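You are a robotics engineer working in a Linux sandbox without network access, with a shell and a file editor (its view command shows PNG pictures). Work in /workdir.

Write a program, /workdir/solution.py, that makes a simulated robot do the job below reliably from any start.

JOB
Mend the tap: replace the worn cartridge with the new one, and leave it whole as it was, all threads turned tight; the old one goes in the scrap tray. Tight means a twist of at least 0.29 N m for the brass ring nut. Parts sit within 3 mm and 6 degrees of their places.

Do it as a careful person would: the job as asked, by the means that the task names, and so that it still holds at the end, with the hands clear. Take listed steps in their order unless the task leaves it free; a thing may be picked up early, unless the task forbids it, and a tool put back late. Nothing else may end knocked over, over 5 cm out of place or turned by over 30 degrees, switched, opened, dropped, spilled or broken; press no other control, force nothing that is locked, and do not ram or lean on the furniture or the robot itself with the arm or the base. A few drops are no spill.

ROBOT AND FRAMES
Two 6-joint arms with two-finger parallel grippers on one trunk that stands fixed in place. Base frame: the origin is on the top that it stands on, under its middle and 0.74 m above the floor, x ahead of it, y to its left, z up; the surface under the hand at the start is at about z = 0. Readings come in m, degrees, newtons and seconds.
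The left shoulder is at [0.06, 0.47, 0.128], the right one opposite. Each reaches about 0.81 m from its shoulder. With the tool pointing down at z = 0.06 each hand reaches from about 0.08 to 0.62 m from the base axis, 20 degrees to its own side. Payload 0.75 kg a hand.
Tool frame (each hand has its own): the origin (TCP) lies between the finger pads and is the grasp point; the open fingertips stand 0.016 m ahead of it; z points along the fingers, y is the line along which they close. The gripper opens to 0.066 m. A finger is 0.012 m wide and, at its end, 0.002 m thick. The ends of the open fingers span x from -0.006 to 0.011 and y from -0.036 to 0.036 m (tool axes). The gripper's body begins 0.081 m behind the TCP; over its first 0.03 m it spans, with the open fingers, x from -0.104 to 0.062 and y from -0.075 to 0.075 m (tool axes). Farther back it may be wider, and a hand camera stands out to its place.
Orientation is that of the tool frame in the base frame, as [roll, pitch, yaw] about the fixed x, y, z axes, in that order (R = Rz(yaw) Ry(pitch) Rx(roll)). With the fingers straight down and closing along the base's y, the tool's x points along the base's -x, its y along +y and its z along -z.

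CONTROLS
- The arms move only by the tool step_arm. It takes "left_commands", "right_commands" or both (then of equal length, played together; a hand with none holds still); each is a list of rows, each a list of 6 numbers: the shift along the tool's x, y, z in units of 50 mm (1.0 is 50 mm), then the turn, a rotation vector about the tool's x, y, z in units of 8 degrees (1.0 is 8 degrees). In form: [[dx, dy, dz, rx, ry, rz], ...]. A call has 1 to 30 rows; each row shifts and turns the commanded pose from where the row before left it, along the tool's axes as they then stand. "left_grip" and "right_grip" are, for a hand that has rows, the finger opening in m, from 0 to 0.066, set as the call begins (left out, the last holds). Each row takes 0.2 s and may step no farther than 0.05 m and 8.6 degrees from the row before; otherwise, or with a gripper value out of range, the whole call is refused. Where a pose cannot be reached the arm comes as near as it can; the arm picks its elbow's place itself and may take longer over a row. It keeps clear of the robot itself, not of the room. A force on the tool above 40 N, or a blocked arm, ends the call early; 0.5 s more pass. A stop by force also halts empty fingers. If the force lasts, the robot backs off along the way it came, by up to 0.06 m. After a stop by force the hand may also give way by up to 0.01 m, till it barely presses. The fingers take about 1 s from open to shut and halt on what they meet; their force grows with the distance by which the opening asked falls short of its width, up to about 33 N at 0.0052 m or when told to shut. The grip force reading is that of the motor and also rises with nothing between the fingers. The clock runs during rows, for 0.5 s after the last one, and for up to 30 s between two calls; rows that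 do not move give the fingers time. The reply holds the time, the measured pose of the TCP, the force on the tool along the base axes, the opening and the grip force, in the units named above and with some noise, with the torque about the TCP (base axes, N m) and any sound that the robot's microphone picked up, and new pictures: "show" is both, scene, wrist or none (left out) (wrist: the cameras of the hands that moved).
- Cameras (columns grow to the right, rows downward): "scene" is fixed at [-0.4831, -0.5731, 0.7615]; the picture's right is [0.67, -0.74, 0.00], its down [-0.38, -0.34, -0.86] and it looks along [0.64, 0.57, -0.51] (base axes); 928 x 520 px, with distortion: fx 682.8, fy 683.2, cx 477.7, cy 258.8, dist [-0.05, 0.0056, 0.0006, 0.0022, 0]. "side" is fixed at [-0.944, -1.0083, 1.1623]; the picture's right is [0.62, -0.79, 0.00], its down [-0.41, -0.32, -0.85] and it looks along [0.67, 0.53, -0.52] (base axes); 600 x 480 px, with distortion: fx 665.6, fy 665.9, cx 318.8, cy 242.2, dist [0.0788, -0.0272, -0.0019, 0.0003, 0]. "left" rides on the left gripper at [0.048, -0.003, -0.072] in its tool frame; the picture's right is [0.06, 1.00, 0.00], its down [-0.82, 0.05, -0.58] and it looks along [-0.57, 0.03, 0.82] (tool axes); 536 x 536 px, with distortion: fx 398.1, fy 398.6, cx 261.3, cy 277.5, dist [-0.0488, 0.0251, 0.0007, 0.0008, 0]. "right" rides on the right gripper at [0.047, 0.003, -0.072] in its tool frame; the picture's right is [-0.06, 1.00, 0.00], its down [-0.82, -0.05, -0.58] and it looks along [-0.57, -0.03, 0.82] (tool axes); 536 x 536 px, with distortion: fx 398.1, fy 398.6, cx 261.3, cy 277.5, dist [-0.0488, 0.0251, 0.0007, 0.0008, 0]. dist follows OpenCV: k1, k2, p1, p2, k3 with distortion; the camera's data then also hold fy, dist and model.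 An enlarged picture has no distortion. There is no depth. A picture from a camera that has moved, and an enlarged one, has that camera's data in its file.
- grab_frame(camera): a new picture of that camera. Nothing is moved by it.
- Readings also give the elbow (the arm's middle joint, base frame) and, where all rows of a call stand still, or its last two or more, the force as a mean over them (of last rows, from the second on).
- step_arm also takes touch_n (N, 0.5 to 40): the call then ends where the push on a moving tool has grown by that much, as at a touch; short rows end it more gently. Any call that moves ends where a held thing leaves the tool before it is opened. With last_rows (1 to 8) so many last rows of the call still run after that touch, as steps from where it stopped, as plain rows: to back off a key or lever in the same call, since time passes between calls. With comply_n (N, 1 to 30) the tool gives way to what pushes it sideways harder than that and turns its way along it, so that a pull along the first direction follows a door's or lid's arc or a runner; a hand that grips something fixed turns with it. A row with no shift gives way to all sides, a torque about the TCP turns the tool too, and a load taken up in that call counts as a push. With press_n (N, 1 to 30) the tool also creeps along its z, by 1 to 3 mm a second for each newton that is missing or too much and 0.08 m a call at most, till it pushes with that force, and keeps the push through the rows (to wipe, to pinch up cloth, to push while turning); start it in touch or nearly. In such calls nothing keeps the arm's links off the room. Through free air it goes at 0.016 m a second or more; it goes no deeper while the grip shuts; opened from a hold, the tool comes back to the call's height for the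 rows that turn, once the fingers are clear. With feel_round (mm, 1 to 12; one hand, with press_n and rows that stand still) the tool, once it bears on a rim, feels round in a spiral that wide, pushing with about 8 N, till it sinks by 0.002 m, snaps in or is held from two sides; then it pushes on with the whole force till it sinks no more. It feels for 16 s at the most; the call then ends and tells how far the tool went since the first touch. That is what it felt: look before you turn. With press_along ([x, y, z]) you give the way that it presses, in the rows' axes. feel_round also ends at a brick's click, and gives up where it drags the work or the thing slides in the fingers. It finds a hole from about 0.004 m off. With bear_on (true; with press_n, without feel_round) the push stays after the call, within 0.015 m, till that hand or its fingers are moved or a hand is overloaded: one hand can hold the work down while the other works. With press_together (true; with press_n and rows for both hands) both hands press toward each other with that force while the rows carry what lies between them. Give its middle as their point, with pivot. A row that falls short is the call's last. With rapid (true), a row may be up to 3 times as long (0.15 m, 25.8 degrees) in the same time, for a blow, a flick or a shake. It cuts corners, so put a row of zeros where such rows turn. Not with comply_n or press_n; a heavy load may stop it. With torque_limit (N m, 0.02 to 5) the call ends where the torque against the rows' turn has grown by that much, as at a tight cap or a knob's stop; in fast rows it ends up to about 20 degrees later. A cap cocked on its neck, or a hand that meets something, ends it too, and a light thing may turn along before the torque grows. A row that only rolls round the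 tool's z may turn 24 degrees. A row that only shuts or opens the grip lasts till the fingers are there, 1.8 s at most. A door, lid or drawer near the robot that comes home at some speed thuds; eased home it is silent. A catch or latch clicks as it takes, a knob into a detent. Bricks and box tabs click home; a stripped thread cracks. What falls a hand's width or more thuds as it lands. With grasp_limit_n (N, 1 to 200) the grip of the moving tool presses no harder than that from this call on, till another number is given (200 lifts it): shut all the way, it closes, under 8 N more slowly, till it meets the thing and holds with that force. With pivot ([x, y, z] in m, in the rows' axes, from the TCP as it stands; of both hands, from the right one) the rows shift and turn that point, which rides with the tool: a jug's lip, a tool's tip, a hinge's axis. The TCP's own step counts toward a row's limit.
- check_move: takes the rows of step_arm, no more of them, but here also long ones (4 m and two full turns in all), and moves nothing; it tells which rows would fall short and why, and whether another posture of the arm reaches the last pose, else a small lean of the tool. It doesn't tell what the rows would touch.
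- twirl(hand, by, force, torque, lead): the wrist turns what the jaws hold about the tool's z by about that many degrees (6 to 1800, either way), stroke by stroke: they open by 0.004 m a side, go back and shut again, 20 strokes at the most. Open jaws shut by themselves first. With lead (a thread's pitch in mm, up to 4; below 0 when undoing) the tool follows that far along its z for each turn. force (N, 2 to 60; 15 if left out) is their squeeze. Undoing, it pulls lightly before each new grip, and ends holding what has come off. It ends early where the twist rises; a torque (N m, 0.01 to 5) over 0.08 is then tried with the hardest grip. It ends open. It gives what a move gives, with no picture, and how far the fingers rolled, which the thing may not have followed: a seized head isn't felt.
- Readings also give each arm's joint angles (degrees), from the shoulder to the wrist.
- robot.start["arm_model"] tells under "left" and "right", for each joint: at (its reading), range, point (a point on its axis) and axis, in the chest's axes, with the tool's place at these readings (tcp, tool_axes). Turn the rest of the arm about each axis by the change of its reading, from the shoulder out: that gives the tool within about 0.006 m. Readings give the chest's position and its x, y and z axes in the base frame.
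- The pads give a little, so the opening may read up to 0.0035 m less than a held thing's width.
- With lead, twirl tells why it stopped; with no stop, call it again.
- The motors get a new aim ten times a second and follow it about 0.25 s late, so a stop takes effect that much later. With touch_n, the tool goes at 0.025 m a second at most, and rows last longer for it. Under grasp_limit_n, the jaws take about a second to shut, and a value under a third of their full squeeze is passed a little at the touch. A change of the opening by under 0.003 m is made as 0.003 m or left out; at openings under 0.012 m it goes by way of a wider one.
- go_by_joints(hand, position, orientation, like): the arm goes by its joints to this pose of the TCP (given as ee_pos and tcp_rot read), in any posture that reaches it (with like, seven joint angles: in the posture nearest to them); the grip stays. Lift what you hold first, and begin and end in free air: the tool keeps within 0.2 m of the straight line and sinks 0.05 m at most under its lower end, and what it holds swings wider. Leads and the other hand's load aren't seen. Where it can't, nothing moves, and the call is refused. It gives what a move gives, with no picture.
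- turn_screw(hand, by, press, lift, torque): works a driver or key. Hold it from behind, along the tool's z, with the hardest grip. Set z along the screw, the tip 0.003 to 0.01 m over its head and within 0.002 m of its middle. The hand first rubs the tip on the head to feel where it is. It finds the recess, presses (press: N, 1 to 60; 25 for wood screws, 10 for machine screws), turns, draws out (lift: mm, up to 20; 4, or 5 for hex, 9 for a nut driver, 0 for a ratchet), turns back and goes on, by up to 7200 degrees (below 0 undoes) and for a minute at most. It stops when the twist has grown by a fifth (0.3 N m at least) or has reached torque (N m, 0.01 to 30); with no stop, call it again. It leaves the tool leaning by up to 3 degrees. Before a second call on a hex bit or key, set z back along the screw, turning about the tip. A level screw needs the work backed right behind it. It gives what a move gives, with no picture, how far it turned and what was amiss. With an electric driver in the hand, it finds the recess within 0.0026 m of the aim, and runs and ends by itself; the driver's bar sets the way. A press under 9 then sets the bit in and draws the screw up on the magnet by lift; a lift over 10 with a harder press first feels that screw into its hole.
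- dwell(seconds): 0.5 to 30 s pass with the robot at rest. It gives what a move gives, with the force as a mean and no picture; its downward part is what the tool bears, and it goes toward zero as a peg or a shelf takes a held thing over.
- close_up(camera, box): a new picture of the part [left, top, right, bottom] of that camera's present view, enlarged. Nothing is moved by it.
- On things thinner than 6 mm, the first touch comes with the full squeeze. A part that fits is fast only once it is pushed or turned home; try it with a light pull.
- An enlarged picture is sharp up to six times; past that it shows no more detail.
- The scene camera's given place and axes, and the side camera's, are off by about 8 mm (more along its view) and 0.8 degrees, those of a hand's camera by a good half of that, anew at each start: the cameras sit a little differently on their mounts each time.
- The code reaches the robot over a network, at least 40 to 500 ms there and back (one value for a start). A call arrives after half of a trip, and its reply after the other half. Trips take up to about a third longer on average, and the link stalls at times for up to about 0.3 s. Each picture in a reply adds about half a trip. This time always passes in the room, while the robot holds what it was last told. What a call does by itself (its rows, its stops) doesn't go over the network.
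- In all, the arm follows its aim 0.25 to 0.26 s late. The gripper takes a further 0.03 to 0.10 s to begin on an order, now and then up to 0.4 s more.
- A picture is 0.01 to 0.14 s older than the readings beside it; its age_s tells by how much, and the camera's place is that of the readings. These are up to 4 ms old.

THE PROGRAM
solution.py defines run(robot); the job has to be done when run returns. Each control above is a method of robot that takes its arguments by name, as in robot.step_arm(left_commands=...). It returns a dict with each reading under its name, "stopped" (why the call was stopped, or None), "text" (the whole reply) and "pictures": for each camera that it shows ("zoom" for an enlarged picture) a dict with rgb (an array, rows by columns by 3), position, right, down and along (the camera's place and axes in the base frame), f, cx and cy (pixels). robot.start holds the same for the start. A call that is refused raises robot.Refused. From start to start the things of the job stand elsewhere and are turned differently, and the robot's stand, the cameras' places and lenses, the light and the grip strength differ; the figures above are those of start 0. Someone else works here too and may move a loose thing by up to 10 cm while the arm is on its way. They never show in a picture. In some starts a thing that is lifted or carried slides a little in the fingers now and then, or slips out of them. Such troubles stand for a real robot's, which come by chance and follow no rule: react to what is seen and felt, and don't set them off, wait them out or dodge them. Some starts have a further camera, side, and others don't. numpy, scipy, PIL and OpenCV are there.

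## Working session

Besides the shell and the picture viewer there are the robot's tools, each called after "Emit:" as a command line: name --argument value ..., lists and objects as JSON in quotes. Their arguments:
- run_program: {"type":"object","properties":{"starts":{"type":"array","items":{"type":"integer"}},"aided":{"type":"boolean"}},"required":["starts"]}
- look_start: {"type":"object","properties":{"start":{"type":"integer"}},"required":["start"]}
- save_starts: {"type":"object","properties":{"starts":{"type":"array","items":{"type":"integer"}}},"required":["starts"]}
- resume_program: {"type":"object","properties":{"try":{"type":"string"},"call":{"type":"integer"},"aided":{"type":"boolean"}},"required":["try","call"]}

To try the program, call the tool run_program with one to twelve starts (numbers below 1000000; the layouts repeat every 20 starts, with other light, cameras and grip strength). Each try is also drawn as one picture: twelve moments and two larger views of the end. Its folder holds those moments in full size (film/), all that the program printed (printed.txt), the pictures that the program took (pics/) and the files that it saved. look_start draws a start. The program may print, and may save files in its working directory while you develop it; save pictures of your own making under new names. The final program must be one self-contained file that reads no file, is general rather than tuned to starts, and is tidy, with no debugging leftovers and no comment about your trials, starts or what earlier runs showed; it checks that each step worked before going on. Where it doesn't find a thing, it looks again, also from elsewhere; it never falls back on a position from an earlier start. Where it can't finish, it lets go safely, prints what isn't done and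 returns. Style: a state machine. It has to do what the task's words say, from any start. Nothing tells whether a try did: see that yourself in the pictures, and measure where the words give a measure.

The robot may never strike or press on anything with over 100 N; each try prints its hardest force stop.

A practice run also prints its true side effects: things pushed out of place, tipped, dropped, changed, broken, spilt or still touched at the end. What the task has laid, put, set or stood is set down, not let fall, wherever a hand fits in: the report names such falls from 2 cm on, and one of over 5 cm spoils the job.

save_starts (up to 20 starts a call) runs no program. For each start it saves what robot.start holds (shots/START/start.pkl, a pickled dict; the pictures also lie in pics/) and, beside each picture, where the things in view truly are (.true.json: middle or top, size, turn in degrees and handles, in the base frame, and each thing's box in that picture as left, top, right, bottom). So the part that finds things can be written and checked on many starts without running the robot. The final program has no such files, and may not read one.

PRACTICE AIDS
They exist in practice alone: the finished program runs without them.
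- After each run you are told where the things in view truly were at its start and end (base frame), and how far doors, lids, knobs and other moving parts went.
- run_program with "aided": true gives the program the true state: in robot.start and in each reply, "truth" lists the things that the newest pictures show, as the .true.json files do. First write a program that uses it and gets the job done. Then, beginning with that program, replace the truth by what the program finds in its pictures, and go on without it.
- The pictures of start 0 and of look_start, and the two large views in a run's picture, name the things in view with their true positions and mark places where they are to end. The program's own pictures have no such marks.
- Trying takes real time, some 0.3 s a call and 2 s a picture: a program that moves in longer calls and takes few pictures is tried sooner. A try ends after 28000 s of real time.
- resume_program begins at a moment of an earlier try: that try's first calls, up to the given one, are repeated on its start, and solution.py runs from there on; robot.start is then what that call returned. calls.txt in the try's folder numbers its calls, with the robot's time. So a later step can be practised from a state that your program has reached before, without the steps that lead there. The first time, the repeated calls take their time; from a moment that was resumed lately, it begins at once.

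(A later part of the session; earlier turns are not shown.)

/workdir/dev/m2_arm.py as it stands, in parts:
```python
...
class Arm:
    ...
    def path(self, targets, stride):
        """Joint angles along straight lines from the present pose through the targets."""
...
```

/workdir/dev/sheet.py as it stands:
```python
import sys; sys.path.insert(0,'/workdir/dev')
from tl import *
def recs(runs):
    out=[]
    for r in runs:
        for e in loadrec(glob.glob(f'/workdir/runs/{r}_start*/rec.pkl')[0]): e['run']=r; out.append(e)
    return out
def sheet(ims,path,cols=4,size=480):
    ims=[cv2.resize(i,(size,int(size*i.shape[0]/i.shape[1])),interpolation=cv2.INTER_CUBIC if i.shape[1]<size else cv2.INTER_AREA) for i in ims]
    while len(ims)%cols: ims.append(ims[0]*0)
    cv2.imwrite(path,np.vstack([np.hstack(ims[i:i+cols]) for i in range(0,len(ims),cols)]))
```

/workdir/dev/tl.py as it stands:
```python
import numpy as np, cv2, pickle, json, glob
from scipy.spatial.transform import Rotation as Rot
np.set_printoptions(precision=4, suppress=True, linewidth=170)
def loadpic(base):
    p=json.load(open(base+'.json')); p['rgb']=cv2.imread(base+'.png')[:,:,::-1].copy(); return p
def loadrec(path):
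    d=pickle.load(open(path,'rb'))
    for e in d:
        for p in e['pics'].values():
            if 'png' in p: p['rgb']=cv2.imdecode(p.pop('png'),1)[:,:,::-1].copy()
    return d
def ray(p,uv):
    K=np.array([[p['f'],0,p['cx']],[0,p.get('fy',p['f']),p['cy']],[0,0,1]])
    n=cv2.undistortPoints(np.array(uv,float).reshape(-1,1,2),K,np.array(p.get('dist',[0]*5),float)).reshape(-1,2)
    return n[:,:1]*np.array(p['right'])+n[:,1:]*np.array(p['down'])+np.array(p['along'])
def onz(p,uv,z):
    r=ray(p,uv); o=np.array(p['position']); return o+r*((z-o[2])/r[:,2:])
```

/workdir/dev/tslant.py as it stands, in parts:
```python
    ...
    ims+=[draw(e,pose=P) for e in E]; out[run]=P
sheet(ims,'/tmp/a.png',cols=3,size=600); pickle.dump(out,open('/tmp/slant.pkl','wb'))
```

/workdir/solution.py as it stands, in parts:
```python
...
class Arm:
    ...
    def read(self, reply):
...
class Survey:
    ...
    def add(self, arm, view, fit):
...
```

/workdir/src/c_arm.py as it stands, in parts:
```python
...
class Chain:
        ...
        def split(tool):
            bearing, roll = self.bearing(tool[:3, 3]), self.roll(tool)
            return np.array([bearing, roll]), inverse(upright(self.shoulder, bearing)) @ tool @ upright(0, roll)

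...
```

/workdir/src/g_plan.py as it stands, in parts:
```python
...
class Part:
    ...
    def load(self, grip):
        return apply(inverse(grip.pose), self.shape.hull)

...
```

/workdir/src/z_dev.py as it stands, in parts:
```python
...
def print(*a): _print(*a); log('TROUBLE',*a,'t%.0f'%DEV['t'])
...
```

```bash
cd /workdir; python3 - <<'EOF'
import ast,re
s=open('solution.py').read(); t=ast.parse(s)
names=set()
for n in ast.walk(t):
    if isinstance(n,(ast.FunctionDef,ast.ClassDef)): names.add(n.name)
    if isinstance(n,ast.Name) and isinstance(n.ctx,ast.Store): names.add(n.id)
    if isinstance(n,ast.Attribute) and isinstance(n.ctx,ast.Store): names.add(n.attr)
    if isinstance(n,ast.alias): names.add(n.asname or n.name)
print([n for n in names if len(re.findall(r'\b'+re.escape(n)+r'\b',s))<2])
EOF
cp -r src keep/src_052; cp solution.py keep/final_c.py; md5sum solution.py
```

```text
['__len__', '__add__']
64ab4b1176e4909038ae427c08f12619  solution.py
```

Emit:
run_program --starts '[400,403,405,408,410,413,416]'

```text
start 400: the program ran to its end; ended at 1126 s after 728 calls; force stops 0; side effects: none; picture: runs/052_start400/film.png
truly, at the start (base frame, m): new cartridge middle [0.138, 0.089, 0.038], turned 42.0 degrees; chrome dome middle [0.27, 0.15, 0.12], turned -90.0 degrees; tap lever middle [0.233, 0.15, 0.157], turned -90.0 degrees; red index button middle [0.27, 0.15, 0.168], turned -90.0 degrees; scrap tray top [0.293, -0.181, 0.004], turned -101.0 degrees; tap leaflet middle [0.479, 0.342, 0.133], turned -95.0 degrees; scrap tray middle [0.293, -0.181, 0.015], turned -101.0 degrees
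truly, at the end (base frame, m): new cartridge middle [0.27, 0.15, 0.12], turned 78.0 degrees; chrome dome middle [0.27, 0.15, 0.12], turned -89.0 degrees; tap lever middle [0.233, 0.15, 0.157], turned -90.0 degrees; red index button middle [0.27, 0.15, 0.168], turned -92.0 degrees; worn cartridge middle [0.291, -0.182, 0.042], turned -89.0 degrees; scrap tray top [0.293, -0.181, 0.004], turned -101.0 degrees; tap leaflet middle [0.479, 0.342, 0.133], turned -95.0 degrees; scrap tray middle [0.293, -0.181, 0.015], turned -101.0 degrees
The ring nut is tight at 0.55 N m.
The tap is mended and the worn cartridge is in the scrap tray.

start 403: the program ran to its end; ended at 1526 s after 917 calls; force stops 0; side effects: none; picture: runs/052_start403/film.png
truly, at the start (base frame, m): new cartridge middle [0.271, -0.081, 0.038], turned 117.0 degrees; chrome dome middle [0.27, 0.05, 0.12], turned -90.0 degrees; tap lever middle [0.233, 0.05, 0.157], turned -90.0 degrees; red index button middle [0.27, 0.05, 0.168], turned -90.0 degrees; scrap tray top [0.141, -0.13, 0.004], turned -79.0 degrees; scrap tray middle [0.141, -0.13, 0.015], turned -79.0 degrees; tap leaflet middle [0.502, 0.395, 0.133], turned -89.0 degrees
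truly, at the end (base frame, m): new cartridge middle [0.27, 0.05, 0.12], turned -86.0 degrees; chrome dome middle [0.27, 0.05, 0.12], turned 44.0 degrees; tap lever middle [0.233, 0.05, 0.157], turned -90.0 degrees; red index button middle [0.27, 0.05, 0.168], turned -93.0 degrees; worn cartridge middle [0.142, -0.133, 0.042], turned 28.0 degrees; scrap tray top [0.141, -0.13, 0.004], turned -79.0 degrees; tap leaflet middle [0.502, 0.395, 0.133], turned -89.0 degrees
The ring nut is tight at 0.56 N m.
The tap is mended and the worn cartridge is in the scrap tray.

start 405: the program ran to its end; ended at 1147 s after 759 calls; force stops 0; side effects: none; picture: runs/052_start405/film.png
truly, at the start (base frame, m): new cartridge middle [0.134, 0.126, 0.038], turned -129.0 degrees; chrome dome middle [0.27, 0.15, 0.12], turned -90.0 degrees; tap lever middle [0.233, 0.15, 0.157], turned -90.0 degrees; red index button middle [0.27, 0.15, 0.168], turned -90.0 degrees; scrap tray top [0.342, -0.087, 0.004], turned -85.0 degrees; tap leaflet middle [0.467, 0.474, 0.133], turned -96.0 degrees
truly, at the end (base frame, m): new cartridge middle [0.27, 0.15, 0.12], turned 117.0 degrees; chrome dome middle [0.27, 0.15, 0.12], turned -163.0 degrees; tap lever middle [0.233, 0.15, 0.157], turned -90.0 degrees; red index button middle [0.27, 0.15, 0.168], turned -167.0 degrees; worn cartridge middle [0.339, -0.089, 0.042], turned -149.0 degrees; scrap tray top [0.342, -0.087, 0.004], turned -85.0 degrees; tap leaflet middle [0.467, 0.474, 0.133], turned -96.0 degrees
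The ring nut is tight at 0.51 N m.
The tap is mended and the worn cartridge is in the scrap tray.

start 408: the program ran to its end; ended at 1325 s after 871 calls; force stops 0; side effects: none; picture: runs/052_start408/film.png
truly, at the start (base frame, m): new cartridge middle [0.263, 0.129, 0.038], turned 179.0 degrees; chrome dome middle [0.22, 0.0, 0.12], turned -90.0 degrees; tap lever middle [0.183, 0.0, 0.157], turned -90.0 degrees; red index button middle [0.22, 0.0, 0.168], turned -90.0 degrees; scrap tray top [0.344, -0.109, 0.004], turned -138.0 degrees; scrap tray middle [0.344, -0.109, 0.015], turned -138.0 degrees; tap leaflet middle [0.512, 0.257, 0.133], turned -73.0 degrees
truly, at the end (base frame, m): new cartridge middle [0.22, 0.0, 0.12], turned 132.0 degrees; white limit ring middle [0.22, -0.001, 0.128], turned -59.0 degrees; chrome dome middle [0.22, 0.0, 0.12], turned -91.0 degrees; tap lever middle [0.183, 0.0, 0.157], turned -90.0 degrees; red index button middle [0.22, 0.0, 0.168], turned -87.0 degrees; worn cartridge middle [0.341, -0.11, 0.042], turned -119.0 degrees; scrap tray top [0.344, -0.109, 0.004], turned -138.0 degrees; tap leaflet middle [0.512, 0.257, 0.133], turned -73.0 degrees
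The ring nut is tight at 0.56 N m.
The tap is mended and the worn cartridge is in the scrap tray.

start 410: the program ran to its end; ended at 1370 s after 865 calls; force stops 1, the hardest at 40 N; side effects: none; picture: runs/052_start410/film.png
truly, at the start (base frame, m): new cartridge middle [0.101, -0.023, 0.038], turned 1.0 degrees; chrome dome middle [0.07, 0.15, 0.12], turned -90.0 degrees; tap lever middle [0.033, 0.15, 0.157], turned -90.0 degrees; red index button middle [0.07, 0.15, 0.168], turned -90.0 degrees; scrap tray top [0.119, -0.186, 0.004], turned -54.0 degrees; tap leaflet middle [0.29, 0.335, 0.133], turned -101.0 degrees
truly, at the end (base frame, m): new cartridge middle [0.07, 0.15, 0.12], turned -45.0 degrees; chrome dome middle [0.07, 0.15, 0.12], turned -101.0 degrees; tap lever middle [0.033, 0.15, 0.157], turned -90.0 degrees; red index button middle [0.07, 0.15, 0.168], turned -85.0 degrees; worn cartridge middle [0.118, -0.185, 0.042], turned -28.0 degrees; scrap tray top [0.119, -0.186, 0.004], turned -54.0 degrees; tap leaflet middle [0.29, 0.335, 0.133], turned -101.0 degrees
The ring nut is tight at 0.55 N m.
pick_up: the left arm was stopped: stopped in row 6 (left hand): the force on the tool passed its limit at 40 N (the readings are from after the stop); the commanded pose is now the measured one
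The tap is mended and the worn cartridge is in the scrap tray.

start 413: the program ran to its end; ended at 1360 s after 811 calls; force stops 0; side effects: none; picture: runs/052_start413/film.png
truly, at the start (base frame, m): new cartridge middle [0.3, -0.07, 0.038], turned -101.0 degrees; chrome dome middle [0.27, 0.05, 0.12], turned -90.0 degrees; tap lever middle [0.233, 0.05, 0.157], turned -90.0 degrees; red index button middle [0.27, 0.05, 0.168], turned -90.0 degrees; scrap tray top [0.16, -0.138, 0.004], turned -111.0 degrees; scrap tray middle [0.16, -0.138, 0.015], turned -111.0 degrees; tap leaflet middle [0.542, 0.185, 0.133], turned -94.0 degrees
truly, at the end (base frame, m): chrome dome middle [0.27, 0.05, 0.12], turned 15.0 degrees; tap lever middle [0.233, 0.05, 0.157], turned -90.0 degrees; red index button middle [0.27, 0.05, 0.168], turned -93.0 degrees; worn cartridge middle [0.16, -0.142, 0.042], turned 29.0 degrees; scrap tray top [0.16, -0.138, 0.004], turned -111.0 degrees
The ring nut is tight at 0.58 N m.
The tap is mended and the worn cartridge is in the scrap tray.

start 416: the program ran to its end; ended at 1092 s after 736 calls; force stops 0; side effects: none; picture: runs/052_start416/film.png
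truly, at the start (base frame, m): new cartridge middle [0.088, 0.007, 0.038], turned 142.0 degrees; chrome dome middle [0.07, 0.15, 0.12], turned -90.0 degrees; tap lever middle [0.033, 0.15, 0.157], turned -90.0 degrees; red index button middle [0.07, 0.15, 0.168], turned -90.0 degrees; scrap tray top [0.12, -0.144, 0.004], turned -83.0 degrees; tap leaflet middle [0.311, 0.277, 0.133], turned -80.0 degrees
truly, at the end (base frame, m): new cartridge middle [0.07, 0.15, 0.12], turned 45.0 degrees; chrome dome middle [0.07, 0.15, 0.12], turned -53.0 degrees; tap lever middle [0.033, 0.149, 0.157], turned -89.0 degrees; red index button middle [0.07, 0.15, 0.168], turned -91.0 degrees; tap leaflet middle [0.311, 0.277, 0.133], turned -80.0 degrees
The ring nut is tight at 0.50 N m.
The tap is mended and the worn cartridge is in the scrap tray.
```

```bash
cd /workdir; ls runs/052_start410 runs/052_start410/film; ls runs/052_start410/pics | wc -l; grep -n -i -E "force|stopped" runs/052_start410/calls.txt | cut -c1-220 | tail -8; head -5 runs/052_start410/calls.txt | cut -c1-250
```

```text
runs/052_start410:
calls.txt
film
film.png
pics
printed.txt
solution.py

runs/052_start410/film:
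00_0s.png
01_34s.png
02_98s.png
03_150s.png
04_216s.png
05_304s.png
06_485s.png
07_664s.png
08_821s.png
09_958s.png
10_1179s.png
11_1370s.png
204
1 2.2 s step_arm
2 2.3 s grab_frame
3 2.5 s grab_frame
4 3.9 s step_arm
5 4.0 s grab_frame
```

View /workdir/runs/052_start416/film.png

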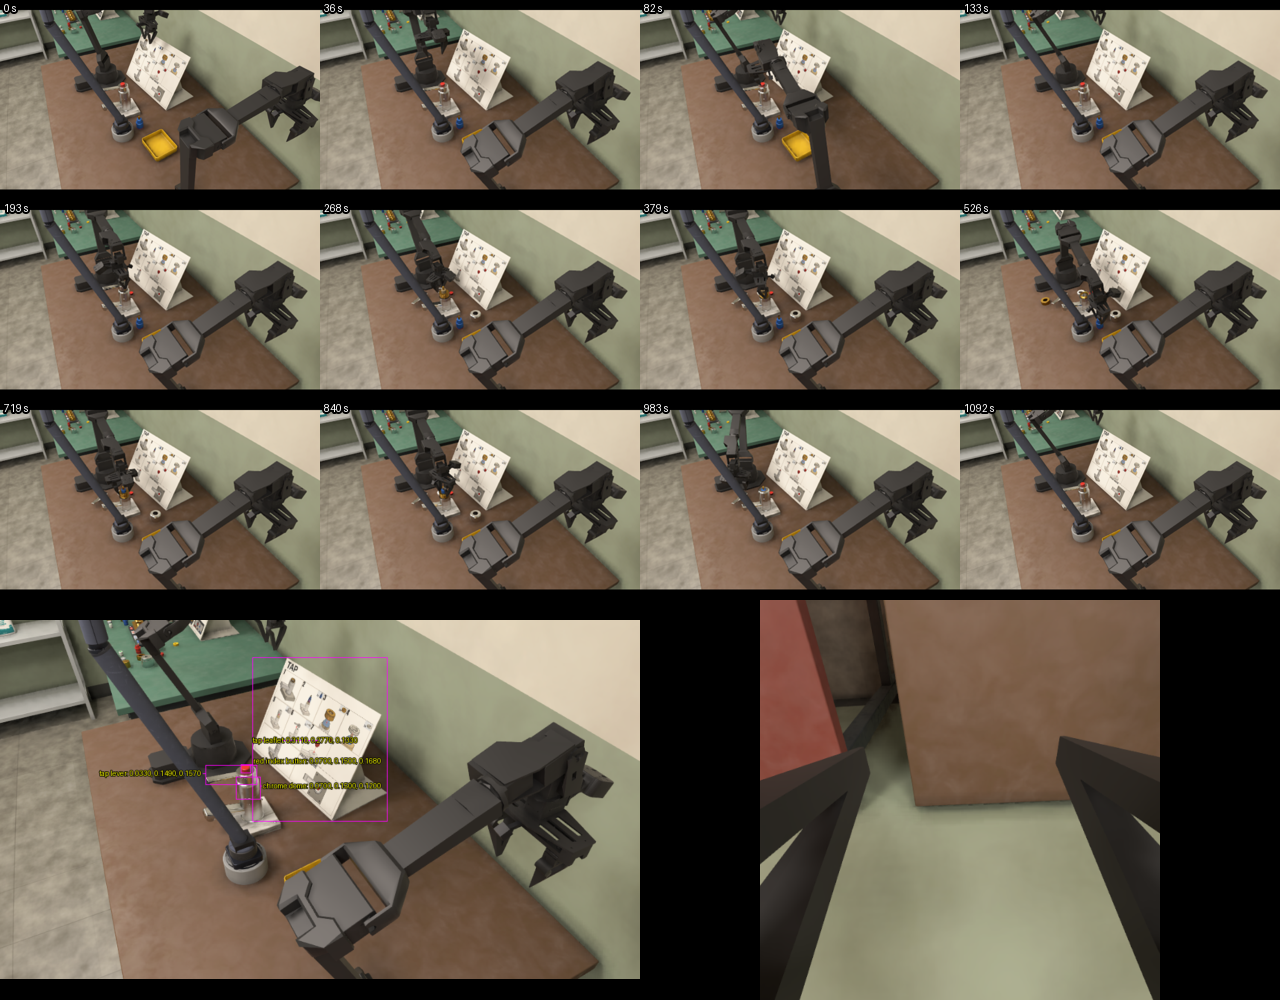

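```bash
cd /workdir; ls runs/052_start416/pics | grep png | tr '\n' ' ' | cut -c1-1500; echo; cat runs/052_start410/pics/$(ls runs/052_start410/pics | grep json | sed -n 80p); echo; grep -v -E "step_arm$|grab_frame$|check_move$" runs/052_start410/calls.txt | head; awk '$4=="grab_frame"{n++; if(n>70) printf "%d:call%s@%s ", n,$1,$2}' runs/052_start410/calls.txt
```

```text
000_left.png 000_right.png 000_scene.png 000_side.png 003_scene.png 004_side.png 006_left.png 008_left.png 011_left.png 013_left.png 017_right.png 019_right.png 022_right.png 024_right.png 028_left.png 031_left.png 033_left.png 036_left.png 038_left.png 041_left.png 043_left.png 046_left.png 048_left.png 051_left.png 053_left.png 059_right.png 061_right.png 064_right.png 066_right.png 069_right.png 071_right.png 074_right.png 077_right.png 079_right.png 082_right.png 084_right.png 089_left.png 107_left.png 108_left.png 111_left.png 125_left.png 139_left.png 145_left.png 156_left.png 170_left.png 172_left.png 185_left.png 197_left.png 203_left.png 215_left.png 276_left.png 279_left.png 289_left.png 308_left.png 310_left.png 325_left.png 328_right.png 330_right.png 340_right.png 342_right.png 344_right.png 357_right.png 359_right.png 363_left.png 366_left.png 375_left.png 377_left.png 452_left.png 454_left.png 457_left.png 465_left.png 467_left.png 509_left.png 612_left.png 616_left.png 622_left.png 624_left.png 645_left.png 647_left.png 650_left.png 660_left.png 662_left.png 697_left.png 702_left.png 706_left.png 713_left.png 715_left.png 753_left.png 755_left.png 758_left.png 764_left.png 766_left.png 787_left.png 789_left.png 

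{"position": [0.1848, 0.6245, 0.1423], "right": [-0.789, 0.6143, 0.0092], "down": [0.5136, 0.6513, 0.5586], "along": [0.3371, 0.4455, -0.8294], "f": 398.1, "cx": 261.3, "cy": 277.5, "fy": 398.6, "dist": [-0.0488, 0.0251, 0.0007, 0.0008, 0], "model": "radial", "age_s": 0.042}
71:call574@960.5 72:call588@976.1 73:call590@981.5 74:call627@1024.9 75:call630@1034.6 76:call633@1037.2 77:call642@1048.3 78:call646@1063.1 79:call691@1117.3 80:call729@1162.2 81:call731@1166.7 82:call735@1170.3 83:call757@1209.2 84:call759@1212.7 85:call761@1216.5 86:call763@1220.4 87:call767@1242.8 88:call769@1244.4 89:call780@1257.1 90:call783@1266.1 91:call801@1285.3 92:call821@1308.8 93:call825@1313.9 94:call827@1315.3 95:call836@1326.1 96:call839@1334.6 97:call862@1360.6 98:call864@1363.7 
```

```bash
cd /workdir; ls runs/052_start410/pics | grep png | tail -22 | tr '\n' ' '; cat > dev/pics.py <<'EOF'
# pics.py cols file... -> /tmp/a.png
import sys,cv2,json; sys.path.insert(0,'/workdir/dev')
from sheet import sheet
ims=[]
for f in sys.argv[2:]:
    im=cv2.imread(f); cv2.putText(im,f.split('runs/')[-1].replace('/pics/',' ')[:-4],(5,22),0,0.7,(0,255,255),2); ims.append(im)
c=int(sys.argv[1]); sheet(ims,'/tmp/a.png',cols=c,size=min(536,1920//c))
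EOF
P=runs/052_start410/pics; python3 dev/pics.py 4 runs/052_start416/pics/357_right.png runs/052_start416/pics/359_right.png $(ls $P/*_left.png | tail -18 | head -10)
```

```text
695_left.png 700_left.png 745_left.png 784_left.png 786_left.png 790_left.png 813_right.png 815_right.png 817_right.png 819_right.png 824_left.png 826_left.png 837_left.png 840_left.png 858_left.png 879_left.png 883_left.png 885_left.png 894_left.png 897_left.png 920_left.png 922_left.png 
```

View /tmp/a.png

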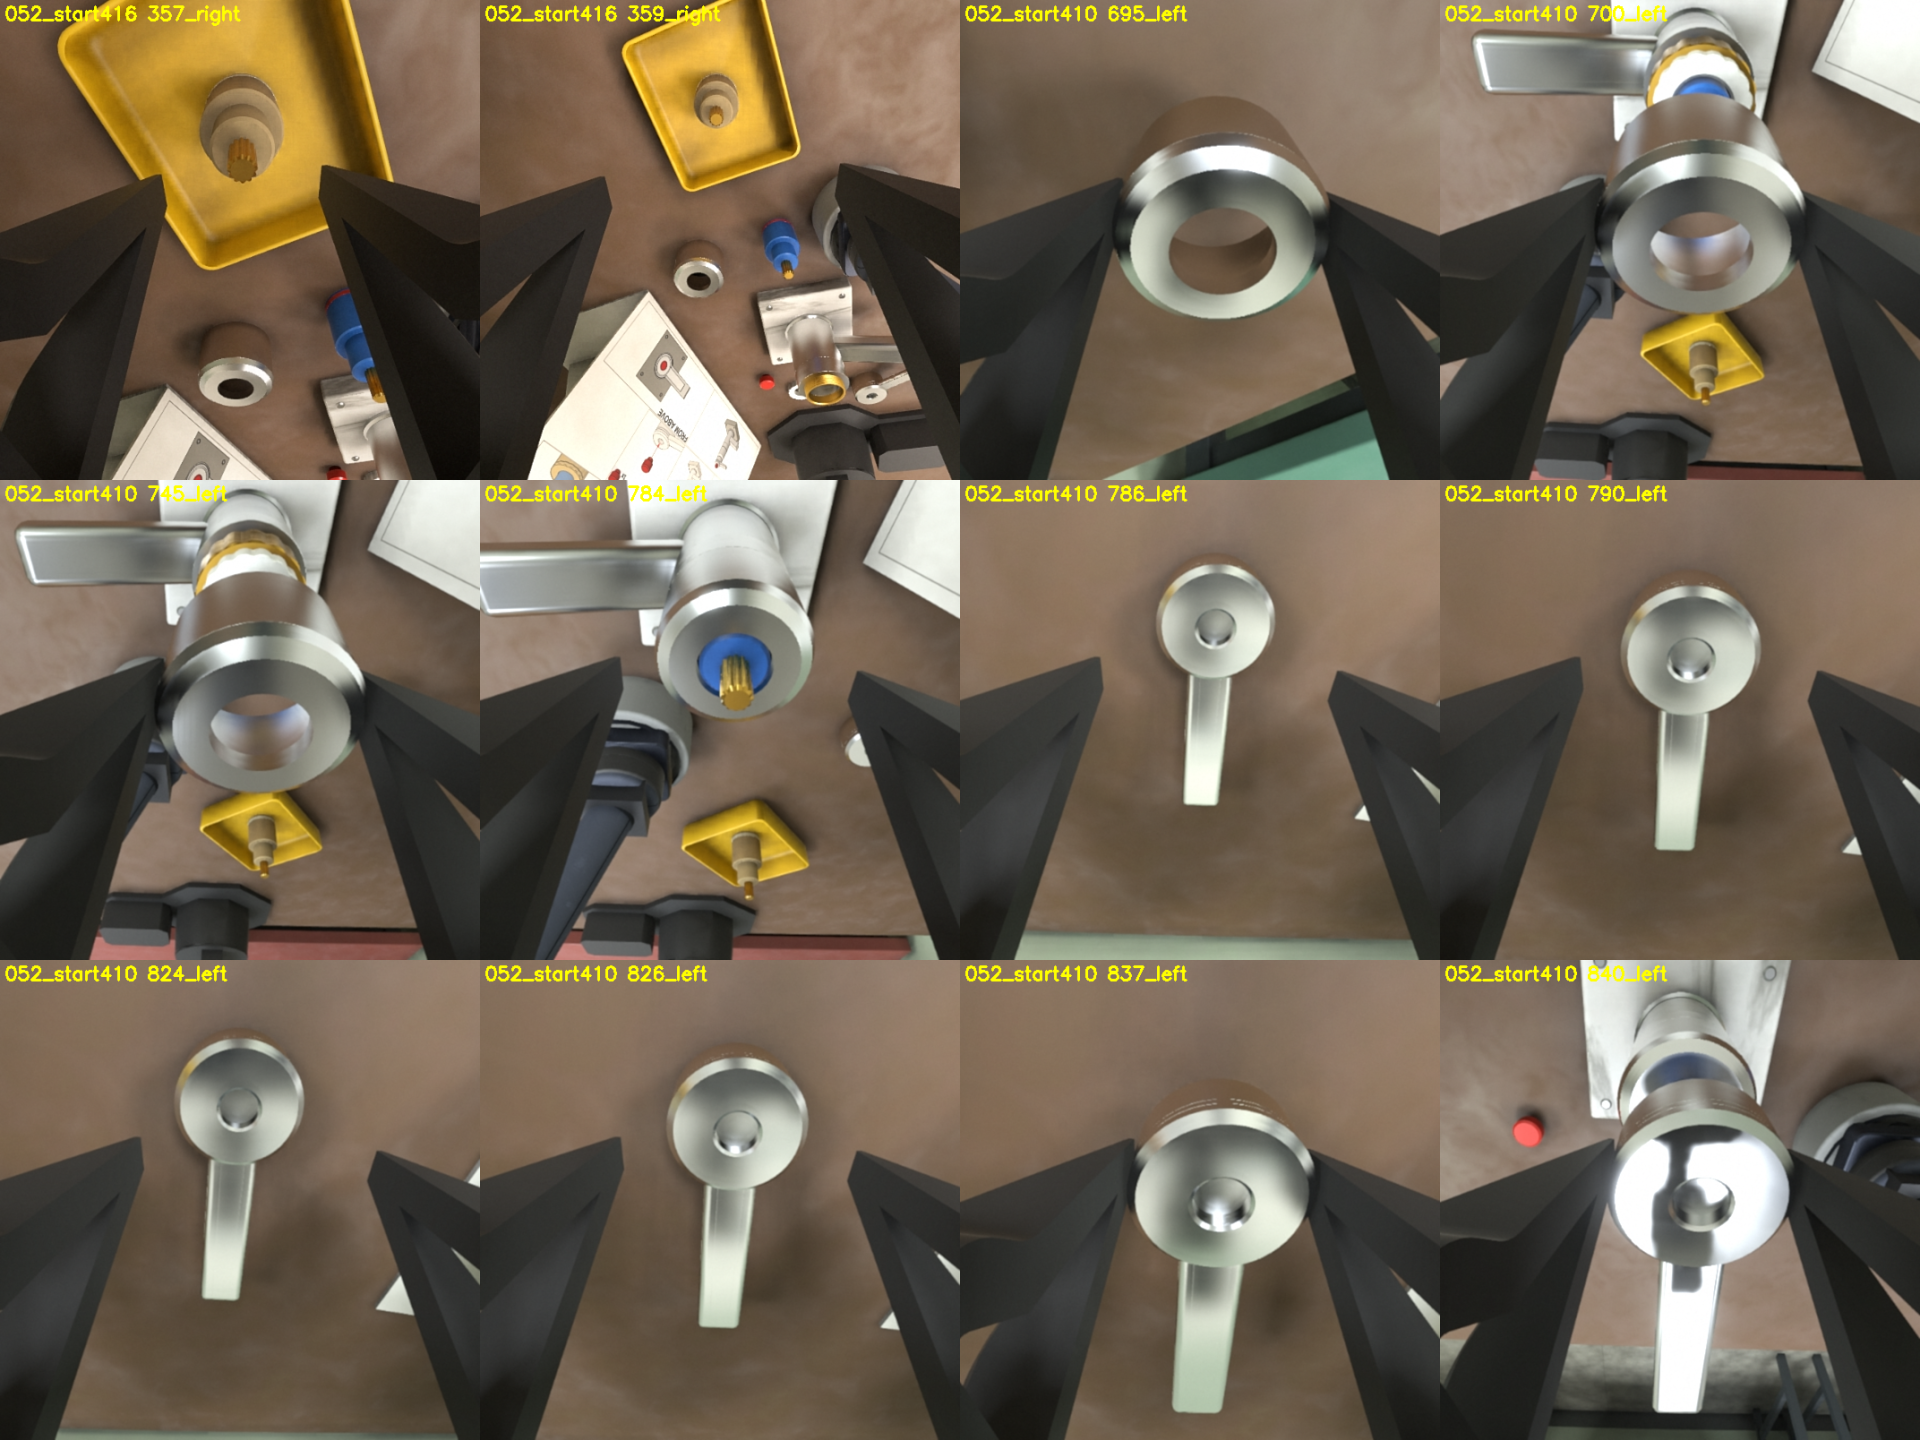

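```bash
cd /workdir; sed -n 729,760p runs/052_start410/calls.txt | tr '\n' ';'; for n in 786 790 824 826 837; do python3 -c "
import json;p=json.load(open('runs/052_start410/pics/${n}_left.json'));print($n,p['position'],p['along'])"; done
```

```text
729 1162.2 s grab_frame;730 1166.6 s step_arm;731 1166.7 s grab_frame;732 1168.2 s step_arm;733 1169.3 s step_arm;734 1170.2 s step_arm;735 1170.3 s grab_frame;736 1171.4 s step_arm;737 1172.6 s step_arm;738 1173.6 s step_arm;739 1174.6 s step_arm;740 1176.4 s step_arm;741 1177.4 s step_arm;742 1178.4 s step_arm;743 1179.4 s step_arm;744 1180.4 s step_arm;745 1181.4 s step_arm;746 1182.4 s step_arm;747 1183.4 s step_arm;748 1184.2 s step_arm;749 1186.2 s step_arm;750 1187.9 s step_arm;751 1190.1 s step_arm;752 1192.1 s step_arm;753 1194.8 s step_arm;754 1202.0 s step_arm;755 1203.5 s step_arm;756 1209.1 s step_arm;757 1209.2 s grab_frame;758 1212.6 s step_arm;759 1212.7 s grab_frame;760 1216.5 s step_arm;786 [0.1614, -0.0025, 0.1607] [0.5753, 0.0667, -0.8153]
790 [0.1614, -0.0019, 0.1335] [0.5704, 0.0833, -0.8172]
824 [0.1691, 0.0115, 0.1494] [0.561, 0.086, -0.8234]
826 [0.1657, 0.0079, 0.1337] [0.5702, 0.0613, -0.8192]
837 [0.164, 0.008, 0.1219] [0.5699, 0.0677, -0.819]
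```

```bash
cd /workdir; cat > solution.py <<'EOF'
def run(robot):
    print("\n".join(l for l in robot.start["text"].splitlines() if not l.startswith(("right", "chest"))))
EOF
```

```text
(no output)
```

Emit:
resume_program --try "052_start410" --call 750

```text
start 410: the program ran to its end; ended at 1188 s after 0 calls; force stops 1, the hardest at 40 N; side effects: none; picture: runs/053_start410/film.png
truly, at the start (base frame, m): new cartridge middle [0.101, -0.023, 0.038], turned 1.0 degrees; chrome dome middle [0.07, 0.15, 0.12], turned -90.0 degrees; tap lever middle [0.033, 0.15, 0.157], turned -90.0 degrees; red index button middle [0.07, 0.15, 0.168], turned -90.0 degrees; scrap tray top [0.119, -0.186, 0.004], turned -54.0 degrees; tap leaflet middle [0.29, 0.335, 0.133], turned -101.0 degrees
truly, at the end (base frame, m): new cartridge middle [0.07, 0.151, 0.12], turned -45.0 degrees; chrome dome middle [0.07, 0.15, 0.12], turned -101.0 degrees; tap lever middle [0.245, 0.003, 0.017], turned 94.0 degrees; red index button middle [-0.002, 0.263, 0.008], turned 95.0 degrees; worn cartridge middle [0.118, -0.185, 0.042], turned -28.0 degrees; scrap tray top [0.119, -0.186, 0.004], turned -54.0 degrees; scrap tray middle [0.119, -0.186, 0.015], turned -54.0 degrees; tap leaflet middle [0.29, 0.335, 0.133], turned -101.0 degrees
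time: 1187.9
left_ee_pos: [0.211, 0.0038, 0.0409]
left_tcp_rot: [178.4, 0.1, -178.2]
left_ft_force: [0.0, -0.4, 0.6]
left_torque: [0.04, 0.01, -0.06]
left_width: 0.0486
left_gripper_force: 0.1
left_joint angles: [72.3, 33.3, 0.0, 77.3, -0.5, 70.9, 74.2]
left_elbow: [0.1251, 0.266, 0.3461]
left joints allow a turn about the tool's z of: [250.0, -100.0]
stops so far: 1, the hardest at 40 N
stopped in row 6 (left hand): the force on the tool passed its limit at 40 N (the readings are from after the stop); the commanded pose is now the measured one
```

Emit:
resume_program --try "052_start410" --call 749

```text
start 410: the program ran to its end; ended at 1186 s after 0 calls; force stops 0; side effects: hk lever is still touched; picture: runs/054_start410/film.png
truly, at the start (base frame, m): new cartridge middle [0.101, -0.023, 0.038], turned 1.0 degrees; chrome dome middle [0.07, 0.15, 0.12], turned -90.0 degrees; tap lever middle [0.033, 0.15, 0.157], turned -90.0 degrees; red index button middle [0.07, 0.15, 0.168], turned -90.0 degrees; scrap tray top [0.119, -0.186, 0.004], turned -54.0 degrees; tap leaflet middle [0.29, 0.335, 0.133], turned -101.0 degrees
truly, at the end (base frame, m): new cartridge middle [0.07, 0.151, 0.12], turned -45.0 degrees; chrome dome middle [0.07, 0.15, 0.12], turned -101.0 degrees; tap lever middle [0.245, 0.001, 0.017], turned 90.0 degrees; red index button middle [-0.002, 0.263, 0.008], turned 95.0 degrees; worn cartridge middle [0.118, -0.185, 0.042], turned -28.0 degrees; scrap tray top [0.119, -0.186, 0.004], turned -54.0 degrees; scrap tray middle [0.119, -0.186, 0.015], turned -54.0 degrees; tap leaflet middle [0.29, 0.335, 0.133], turned -101.0 degrees
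time: 1186.2
left_ee_pos: [0.2118, 0.0037, 0.0227]
left_tcp_rot: [178.7, 0.2, -177.9]
left_ft_force: [-0.3, 0.8, 0.0]
left_mean force: [-0.45, 1.37, -0.31]
left_torque: [0.06, 0.05, 0.0]
left_width: 0.0473
left_gripper_force: 32.9
left_joint angles: [72.2, 34.5, 0.0, 78.8, -0.6, 67.8, 74.5]
left_elbow: [0.1272, 0.2608, 0.341]
left joints allow a turn about the tool's z of: [250.0, -100.0]
```

Emit:
resume_program --try "052_start410" --call 747

```text
start 410: the program ran to its end; ended at 1183 s after 0 calls; force stops 0; side effects: none; picture: runs/055_start410/film.png
truly, at the start (base frame, m): new cartridge middle [0.101, -0.023, 0.038], turned 1.0 degrees; chrome dome middle [0.07, 0.15, 0.12], turned -90.0 degrees; tap lever middle [0.033, 0.15, 0.157], turned -90.0 degrees; red index button middle [0.07, 0.15, 0.168], turned -90.0 degrees; scrap tray top [0.119, -0.186, 0.004], turned -54.0 degrees; tap leaflet middle [0.29, 0.335, 0.133], turned -101.0 degrees
truly, at the end (base frame, m): new cartridge middle [0.07, 0.151, 0.12], turned -45.0 degrees; chrome dome middle [0.07, 0.15, 0.12], turned -101.0 degrees; tap lever middle [0.245, 0.001, 0.017], turned 90.0 degrees; red index button middle [-0.002, 0.263, 0.008], turned 95.0 degrees; worn cartridge middle [0.118, -0.185, 0.042], turned -28.0 degrees; scrap tray top [0.119, -0.186, 0.004], turned -54.0 degrees; scrap tray middle [0.119, -0.186, 0.015], turned -54.0 degrees; tap leaflet middle [0.29, 0.335, 0.133], turned -101.0 degrees
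time: 1183.4
left_ee_pos: [0.2117, 0.004, 0.0227]
left_tcp_rot: [178.7, 0.2, -177.9]
left_ft_force: [1.7, -5.0, 0.7]
left_torque: [0.12, 0.16, -0.03]
left_width: 0.066
left_gripper_force: 0.1
left_joint angles: [72.2, 34.5, 0.0, 78.8, -0.5, 67.9, 74.5]
left_elbow: [0.1271, 0.261, 0.3411]
left joints allow a turn about the tool's z of: [250.0, -100.0]
```

```bash
cd /workdir; cp keep/final_c.py solution.py; md5sum solution.py
```

```text
64ab4b1176e4909038ae427c08f12619  solution.py
```

Emit:
run_program --starts '[421,422,424,426,427,429,431]'

```text
start 421: the program ran to its end; ended at 1269 s after 807 calls; force stops 0; side effects: none; picture: runs/056_start421/film.png
truly, at the start (base frame, m): new cartridge middle [0.26, -0.007, 0.038], turned -89.0 degrees; chrome dome middle [0.32, 0.1, 0.12], turned -90.0 degrees; tap lever middle [0.283, 0.1, 0.157], turned -90.0 degrees; red index button middle [0.32, 0.1, 0.168], turned -90.0 degrees; scrap tray top [0.173, -0.117, 0.004], turned -77.0 degrees; scrap tray middle [0.173, -0.117, 0.015], turned -77.0 degrees; tap leaflet middle [0.563, 0.433, 0.133], turned -105.0 degrees
truly, at the end (base frame, m): new cartridge middle [0.32, 0.1, 0.12], turned -70.0 degrees; chrome dome middle [0.32, 0.1, 0.12], turned -92.0 degrees; tap lever middle [0.283, 0.1, 0.157], turned -90.0 degrees; red index button middle [0.32, 0.1, 0.168], turned -93.0 degrees; worn cartridge middle [0.174, -0.118, 0.042], turned -107.0 degrees; scrap tray top [0.173, -0.117, 0.004], turned -77.0 degrees; tap leaflet middle [0.563, 0.433, 0.133], turned -105.0 degrees
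The ring nut is tight at 0.53 N m.
The tap is mended and the worn cartridge is in the scrap tray.

start 422: the program ran to its end; ended at 1362 s after 883 calls; force stops 0; side effects: none; picture: runs/056_start422/film.png
truly, at the start (base frame, m): new cartridge middle [0.397, -0.054, 0.038], turned -160.0 degrees; chrome dome middle [0.27, 0.05, 0.12], turned -90.0 degrees; tap lever middle [0.233, 0.05, 0.157], turned -90.0 degrees; red index button middle [0.27, 0.05, 0.168], turned -90.0 degrees; scrap tray top [0.163, -0.151, 0.004], turned -65.0 degrees; scrap tray middle [0.163, -0.151, 0.015], turned -65.0 degrees; tap leaflet middle [0.449, 0.35, 0.133], turned -98.0 degrees
truly, at the end (base frame, m): new cartridge middle [0.27, 0.05, 0.12], turned 128.0 degrees; chrome dome middle [0.27, 0.05, 0.12], turned -91.0 degrees; tap lever middle [0.233, 0.05, 0.157], turned -89.0 degrees; red index button middle [0.27, 0.05, 0.168], turned -93.0 degrees; worn cartridge middle [0.162, -0.152, 0.042], turned -136.0 degrees; scrap tray top [0.163, -0.151, 0.004], turned -65.0 degrees; tap leaflet middle [0.449, 0.35, 0.133], turned -98.0 degrees
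The ring nut is tight at 0.56 N m.
pick_up: the left arm was stopped: stopped in row 6 (left hand): the held thing left the tool; the commanded pose is now the measured one
The tap is mended and the worn cartridge is in the scrap tray.

start 424: the program ran to its end; ended at 1179 s after 761 calls; force stops 0; side effects: none; picture: runs/056_start424/film.png
truly, at the start (base frame, m): new cartridge middle [0.425, -0.004, 0.038], turned 91.0 degrees; chrome dome middle [0.32, 0.1, 0.12], turned -90.0 degrees; tap lever middle [0.283, 0.1, 0.157], turned -90.0 degrees; red index button middle [0.32, 0.1, 0.168], turned -90.0 degrees; scrap tray top [0.211, -0.121, 0.004], turned -111.0 degrees; scrap tray middle [0.211, -0.121, 0.015], turned -111.0 degrees; tap leaflet middle [0.494, 0.382, 0.133], turned -81.0 degrees
truly, at the end (base frame, m): new cartridge middle [0.32, 0.1, 0.12], turned 78.0 degrees; chrome dome middle [0.32, 0.1, 0.12], turned -91.0 degrees; tap lever middle [0.283, 0.1, 0.157], turned -90.0 degrees; red index button middle [0.32, 0.1, 0.168], turned -89.0 degrees; worn cartridge middle [0.202, -0.142, 0.042], turned -153.0 degrees; scrap tray top [0.211, -0.121, 0.004], turned -111.0 degrees; tap leaflet middle [0.494, 0.382, 0.133], turned -81.0 degrees
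The ring nut is tight at 0.52 N m.
The tap is mended and the worn cartridge is in the scrap tray.

start 426: the program ran to its end; ended at 1281 s after 778 calls; force stops 0; side effects: none; picture: runs/056_start426/film.png
truly, at the start (base frame, m): new cartridge middle [0.239, -0.045, 0.038], turned -59.0 degrees; chrome dome middle [0.27, 0.15, 0.12], turned -90.0 degrees; tap lever middle [0.233, 0.15, 0.157], turned -90.0 degrees; red index button middle [0.27, 0.15, 0.168], turned -90.0 degrees; scrap tray top [0.198, -0.177, 0.004], turned -121.0 degrees; tap leaflet middle [0.479, 0.378, 0.133], turned -70.0 degrees; scrap tray middle [0.198, -0.177, 0.015], turned -121.0 degrees
truly, at the end (base frame, m): new cartridge middle [0.27, 0.15, 0.12], turned -56.0 degrees; chrome dome middle [0.27, 0.15, 0.12], turned -4.0 degrees; tap lever middle [0.233, 0.15, 0.157], turned -90.0 degrees; red index button middle [0.27, 0.15, 0.168], turned -93.0 degrees; worn cartridge middle [0.198, -0.18, 0.042], turned -90.0 degrees; scrap tray top [0.198, -0.176, 0.004], turned -121.0 degrees; tap leaflet middle [0.479, 0.378, 0.133], turned -70.0 degrees; scrap tray middle [0.198, -0.176, 0.015], turned -121.0 degrees
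The ring nut is tight at 0.48 N m.
The tap is mended and the worn cartridge is in the scrap tray.

start 427: the program ran to its end; ended at 1312 s after 838 calls; force stops 0; side effects: none; picture: runs/056_start427/film.png
truly, at the start (base frame, m): new cartridge middle [0.264, -0.049, 0.038], turned 7.0 degrees; chrome dome middle [0.27, 0.15, 0.12], turned -90.0 degrees; tap lever middle [0.233, 0.15, 0.157], turned -90.0 degrees; red index button middle [0.27, 0.15, 0.168], turned -90.0 degrees; scrap tray top [0.118, -0.162, 0.004], turned -105.0 degrees; tap leaflet middle [0.55, 0.36, 0.133], turned -74.0 degrees
truly, at the end (base frame, m): new cartridge middle [0.27, 0.15, 0.12], turned -117.0 degrees; chrome dome middle [0.27, 0.15, 0.12], turned -90.0 degrees; tap lever middle [0.233, 0.151, 0.157], turned -92.0 degrees; red index button middle [0.27, 0.15, 0.168], turned -93.0 degrees; worn cartridge middle [0.117, -0.17, 0.042], turned -105.0 degrees; scrap tray top [0.118, -0.162, 0.004], turned -105.0 degrees; tap leaflet middle [0.55, 0.36, 0.133], turned -74.0 degrees
The ring nut is tight at 0.53 N m.
The tap is mended and the worn cartridge is in the scrap tray.

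start 429: the program ran to its end; ended at 1381 s after 735 calls; force stops 0; side effects: none; picture: runs/056_start429/film.png
truly, at the start (base frame, m): new cartridge middle [0.291, 0.032, 0.038], turned -125.0 degrees; chrome dome middle [0.27, 0.15, 0.12], turned -90.0 degrees; tap lever middle [0.233, 0.15, 0.157], turned -90.0 degrees; red index button middle [0.27, 0.15, 0.168], turned -90.0 degrees; scrap tray top [0.124, -0.134, 0.004], turned -78.0 degrees; scrap tray middle [0.124, -0.134, 0.015], turned -78.0 degrees; tap leaflet middle [0.453, 0.411, 0.133], turned -89.0 degrees
truly, at the end (base frame, m): new cartridge middle [0.27, 0.15, 0.12], turned -104.0 degrees; chrome dome middle [0.27, 0.15, 0.12], turned -90.0 degrees; tap lever middle [0.233, 0.15, 0.157], turned -90.0 degrees; red index button middle [0.27, 0.15, 0.168], turned -2.0 degrees; worn cartridge middle [0.123, -0.132, 0.042], turned -135.0 degrees; scrap tray top [0.124, -0.134, 0.004], turned -78.0 degrees; tap leaflet middle [0.453, 0.411, 0.133], turned -89.0 degrees
The ring nut is tight at 0.56 N m.
The tap is mended and the worn cartridge is in the scrap tray.

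start 431: the program ran to its end; ended at 1307 s after 804 calls; force stops 0; side effects: none; picture: runs/056_start431/film.png
truly, at the start (base frame, m): new cartridge middle [0.224, -0.025, 0.038], turned -37.0 degrees; chrome dome middle [0.27, 0.15, 0.12], turned -90.0 degrees; tap lever middle [0.233, 0.15, 0.157], turned -90.0 degrees; red index button middle [0.27, 0.15, 0.168], turned -90.0 degrees; scrap tray top [0.183, -0.152, 0.004], turned -78.0 degrees; tap leaflet middle [0.482, 0.494, 0.133], turned -78.0 degrees
truly, at the end (base frame, m): new cartridge middle [0.27, 0.151, 0.12], turned -22.0 degrees; chrome dome middle [0.27, 0.15, 0.12], turned -90.0 degrees; tap lever middle [0.233, 0.15, 0.157], turned -90.0 degrees; red index button middle [0.27, 0.15, 0.168], turned -1.0 degrees; worn cartridge middle [0.181, -0.15, 0.042], turned -118.0 degrees; scrap tray top [0.183, -0.152, 0.004], turned -78.0 degrees; tap leaflet middle [0.482, 0.494, 0.133], turned -78.0 degrees
The ring nut is tight at 0.55 N m.
The tap is mended and the worn cartridge is in the scrap tray.
```

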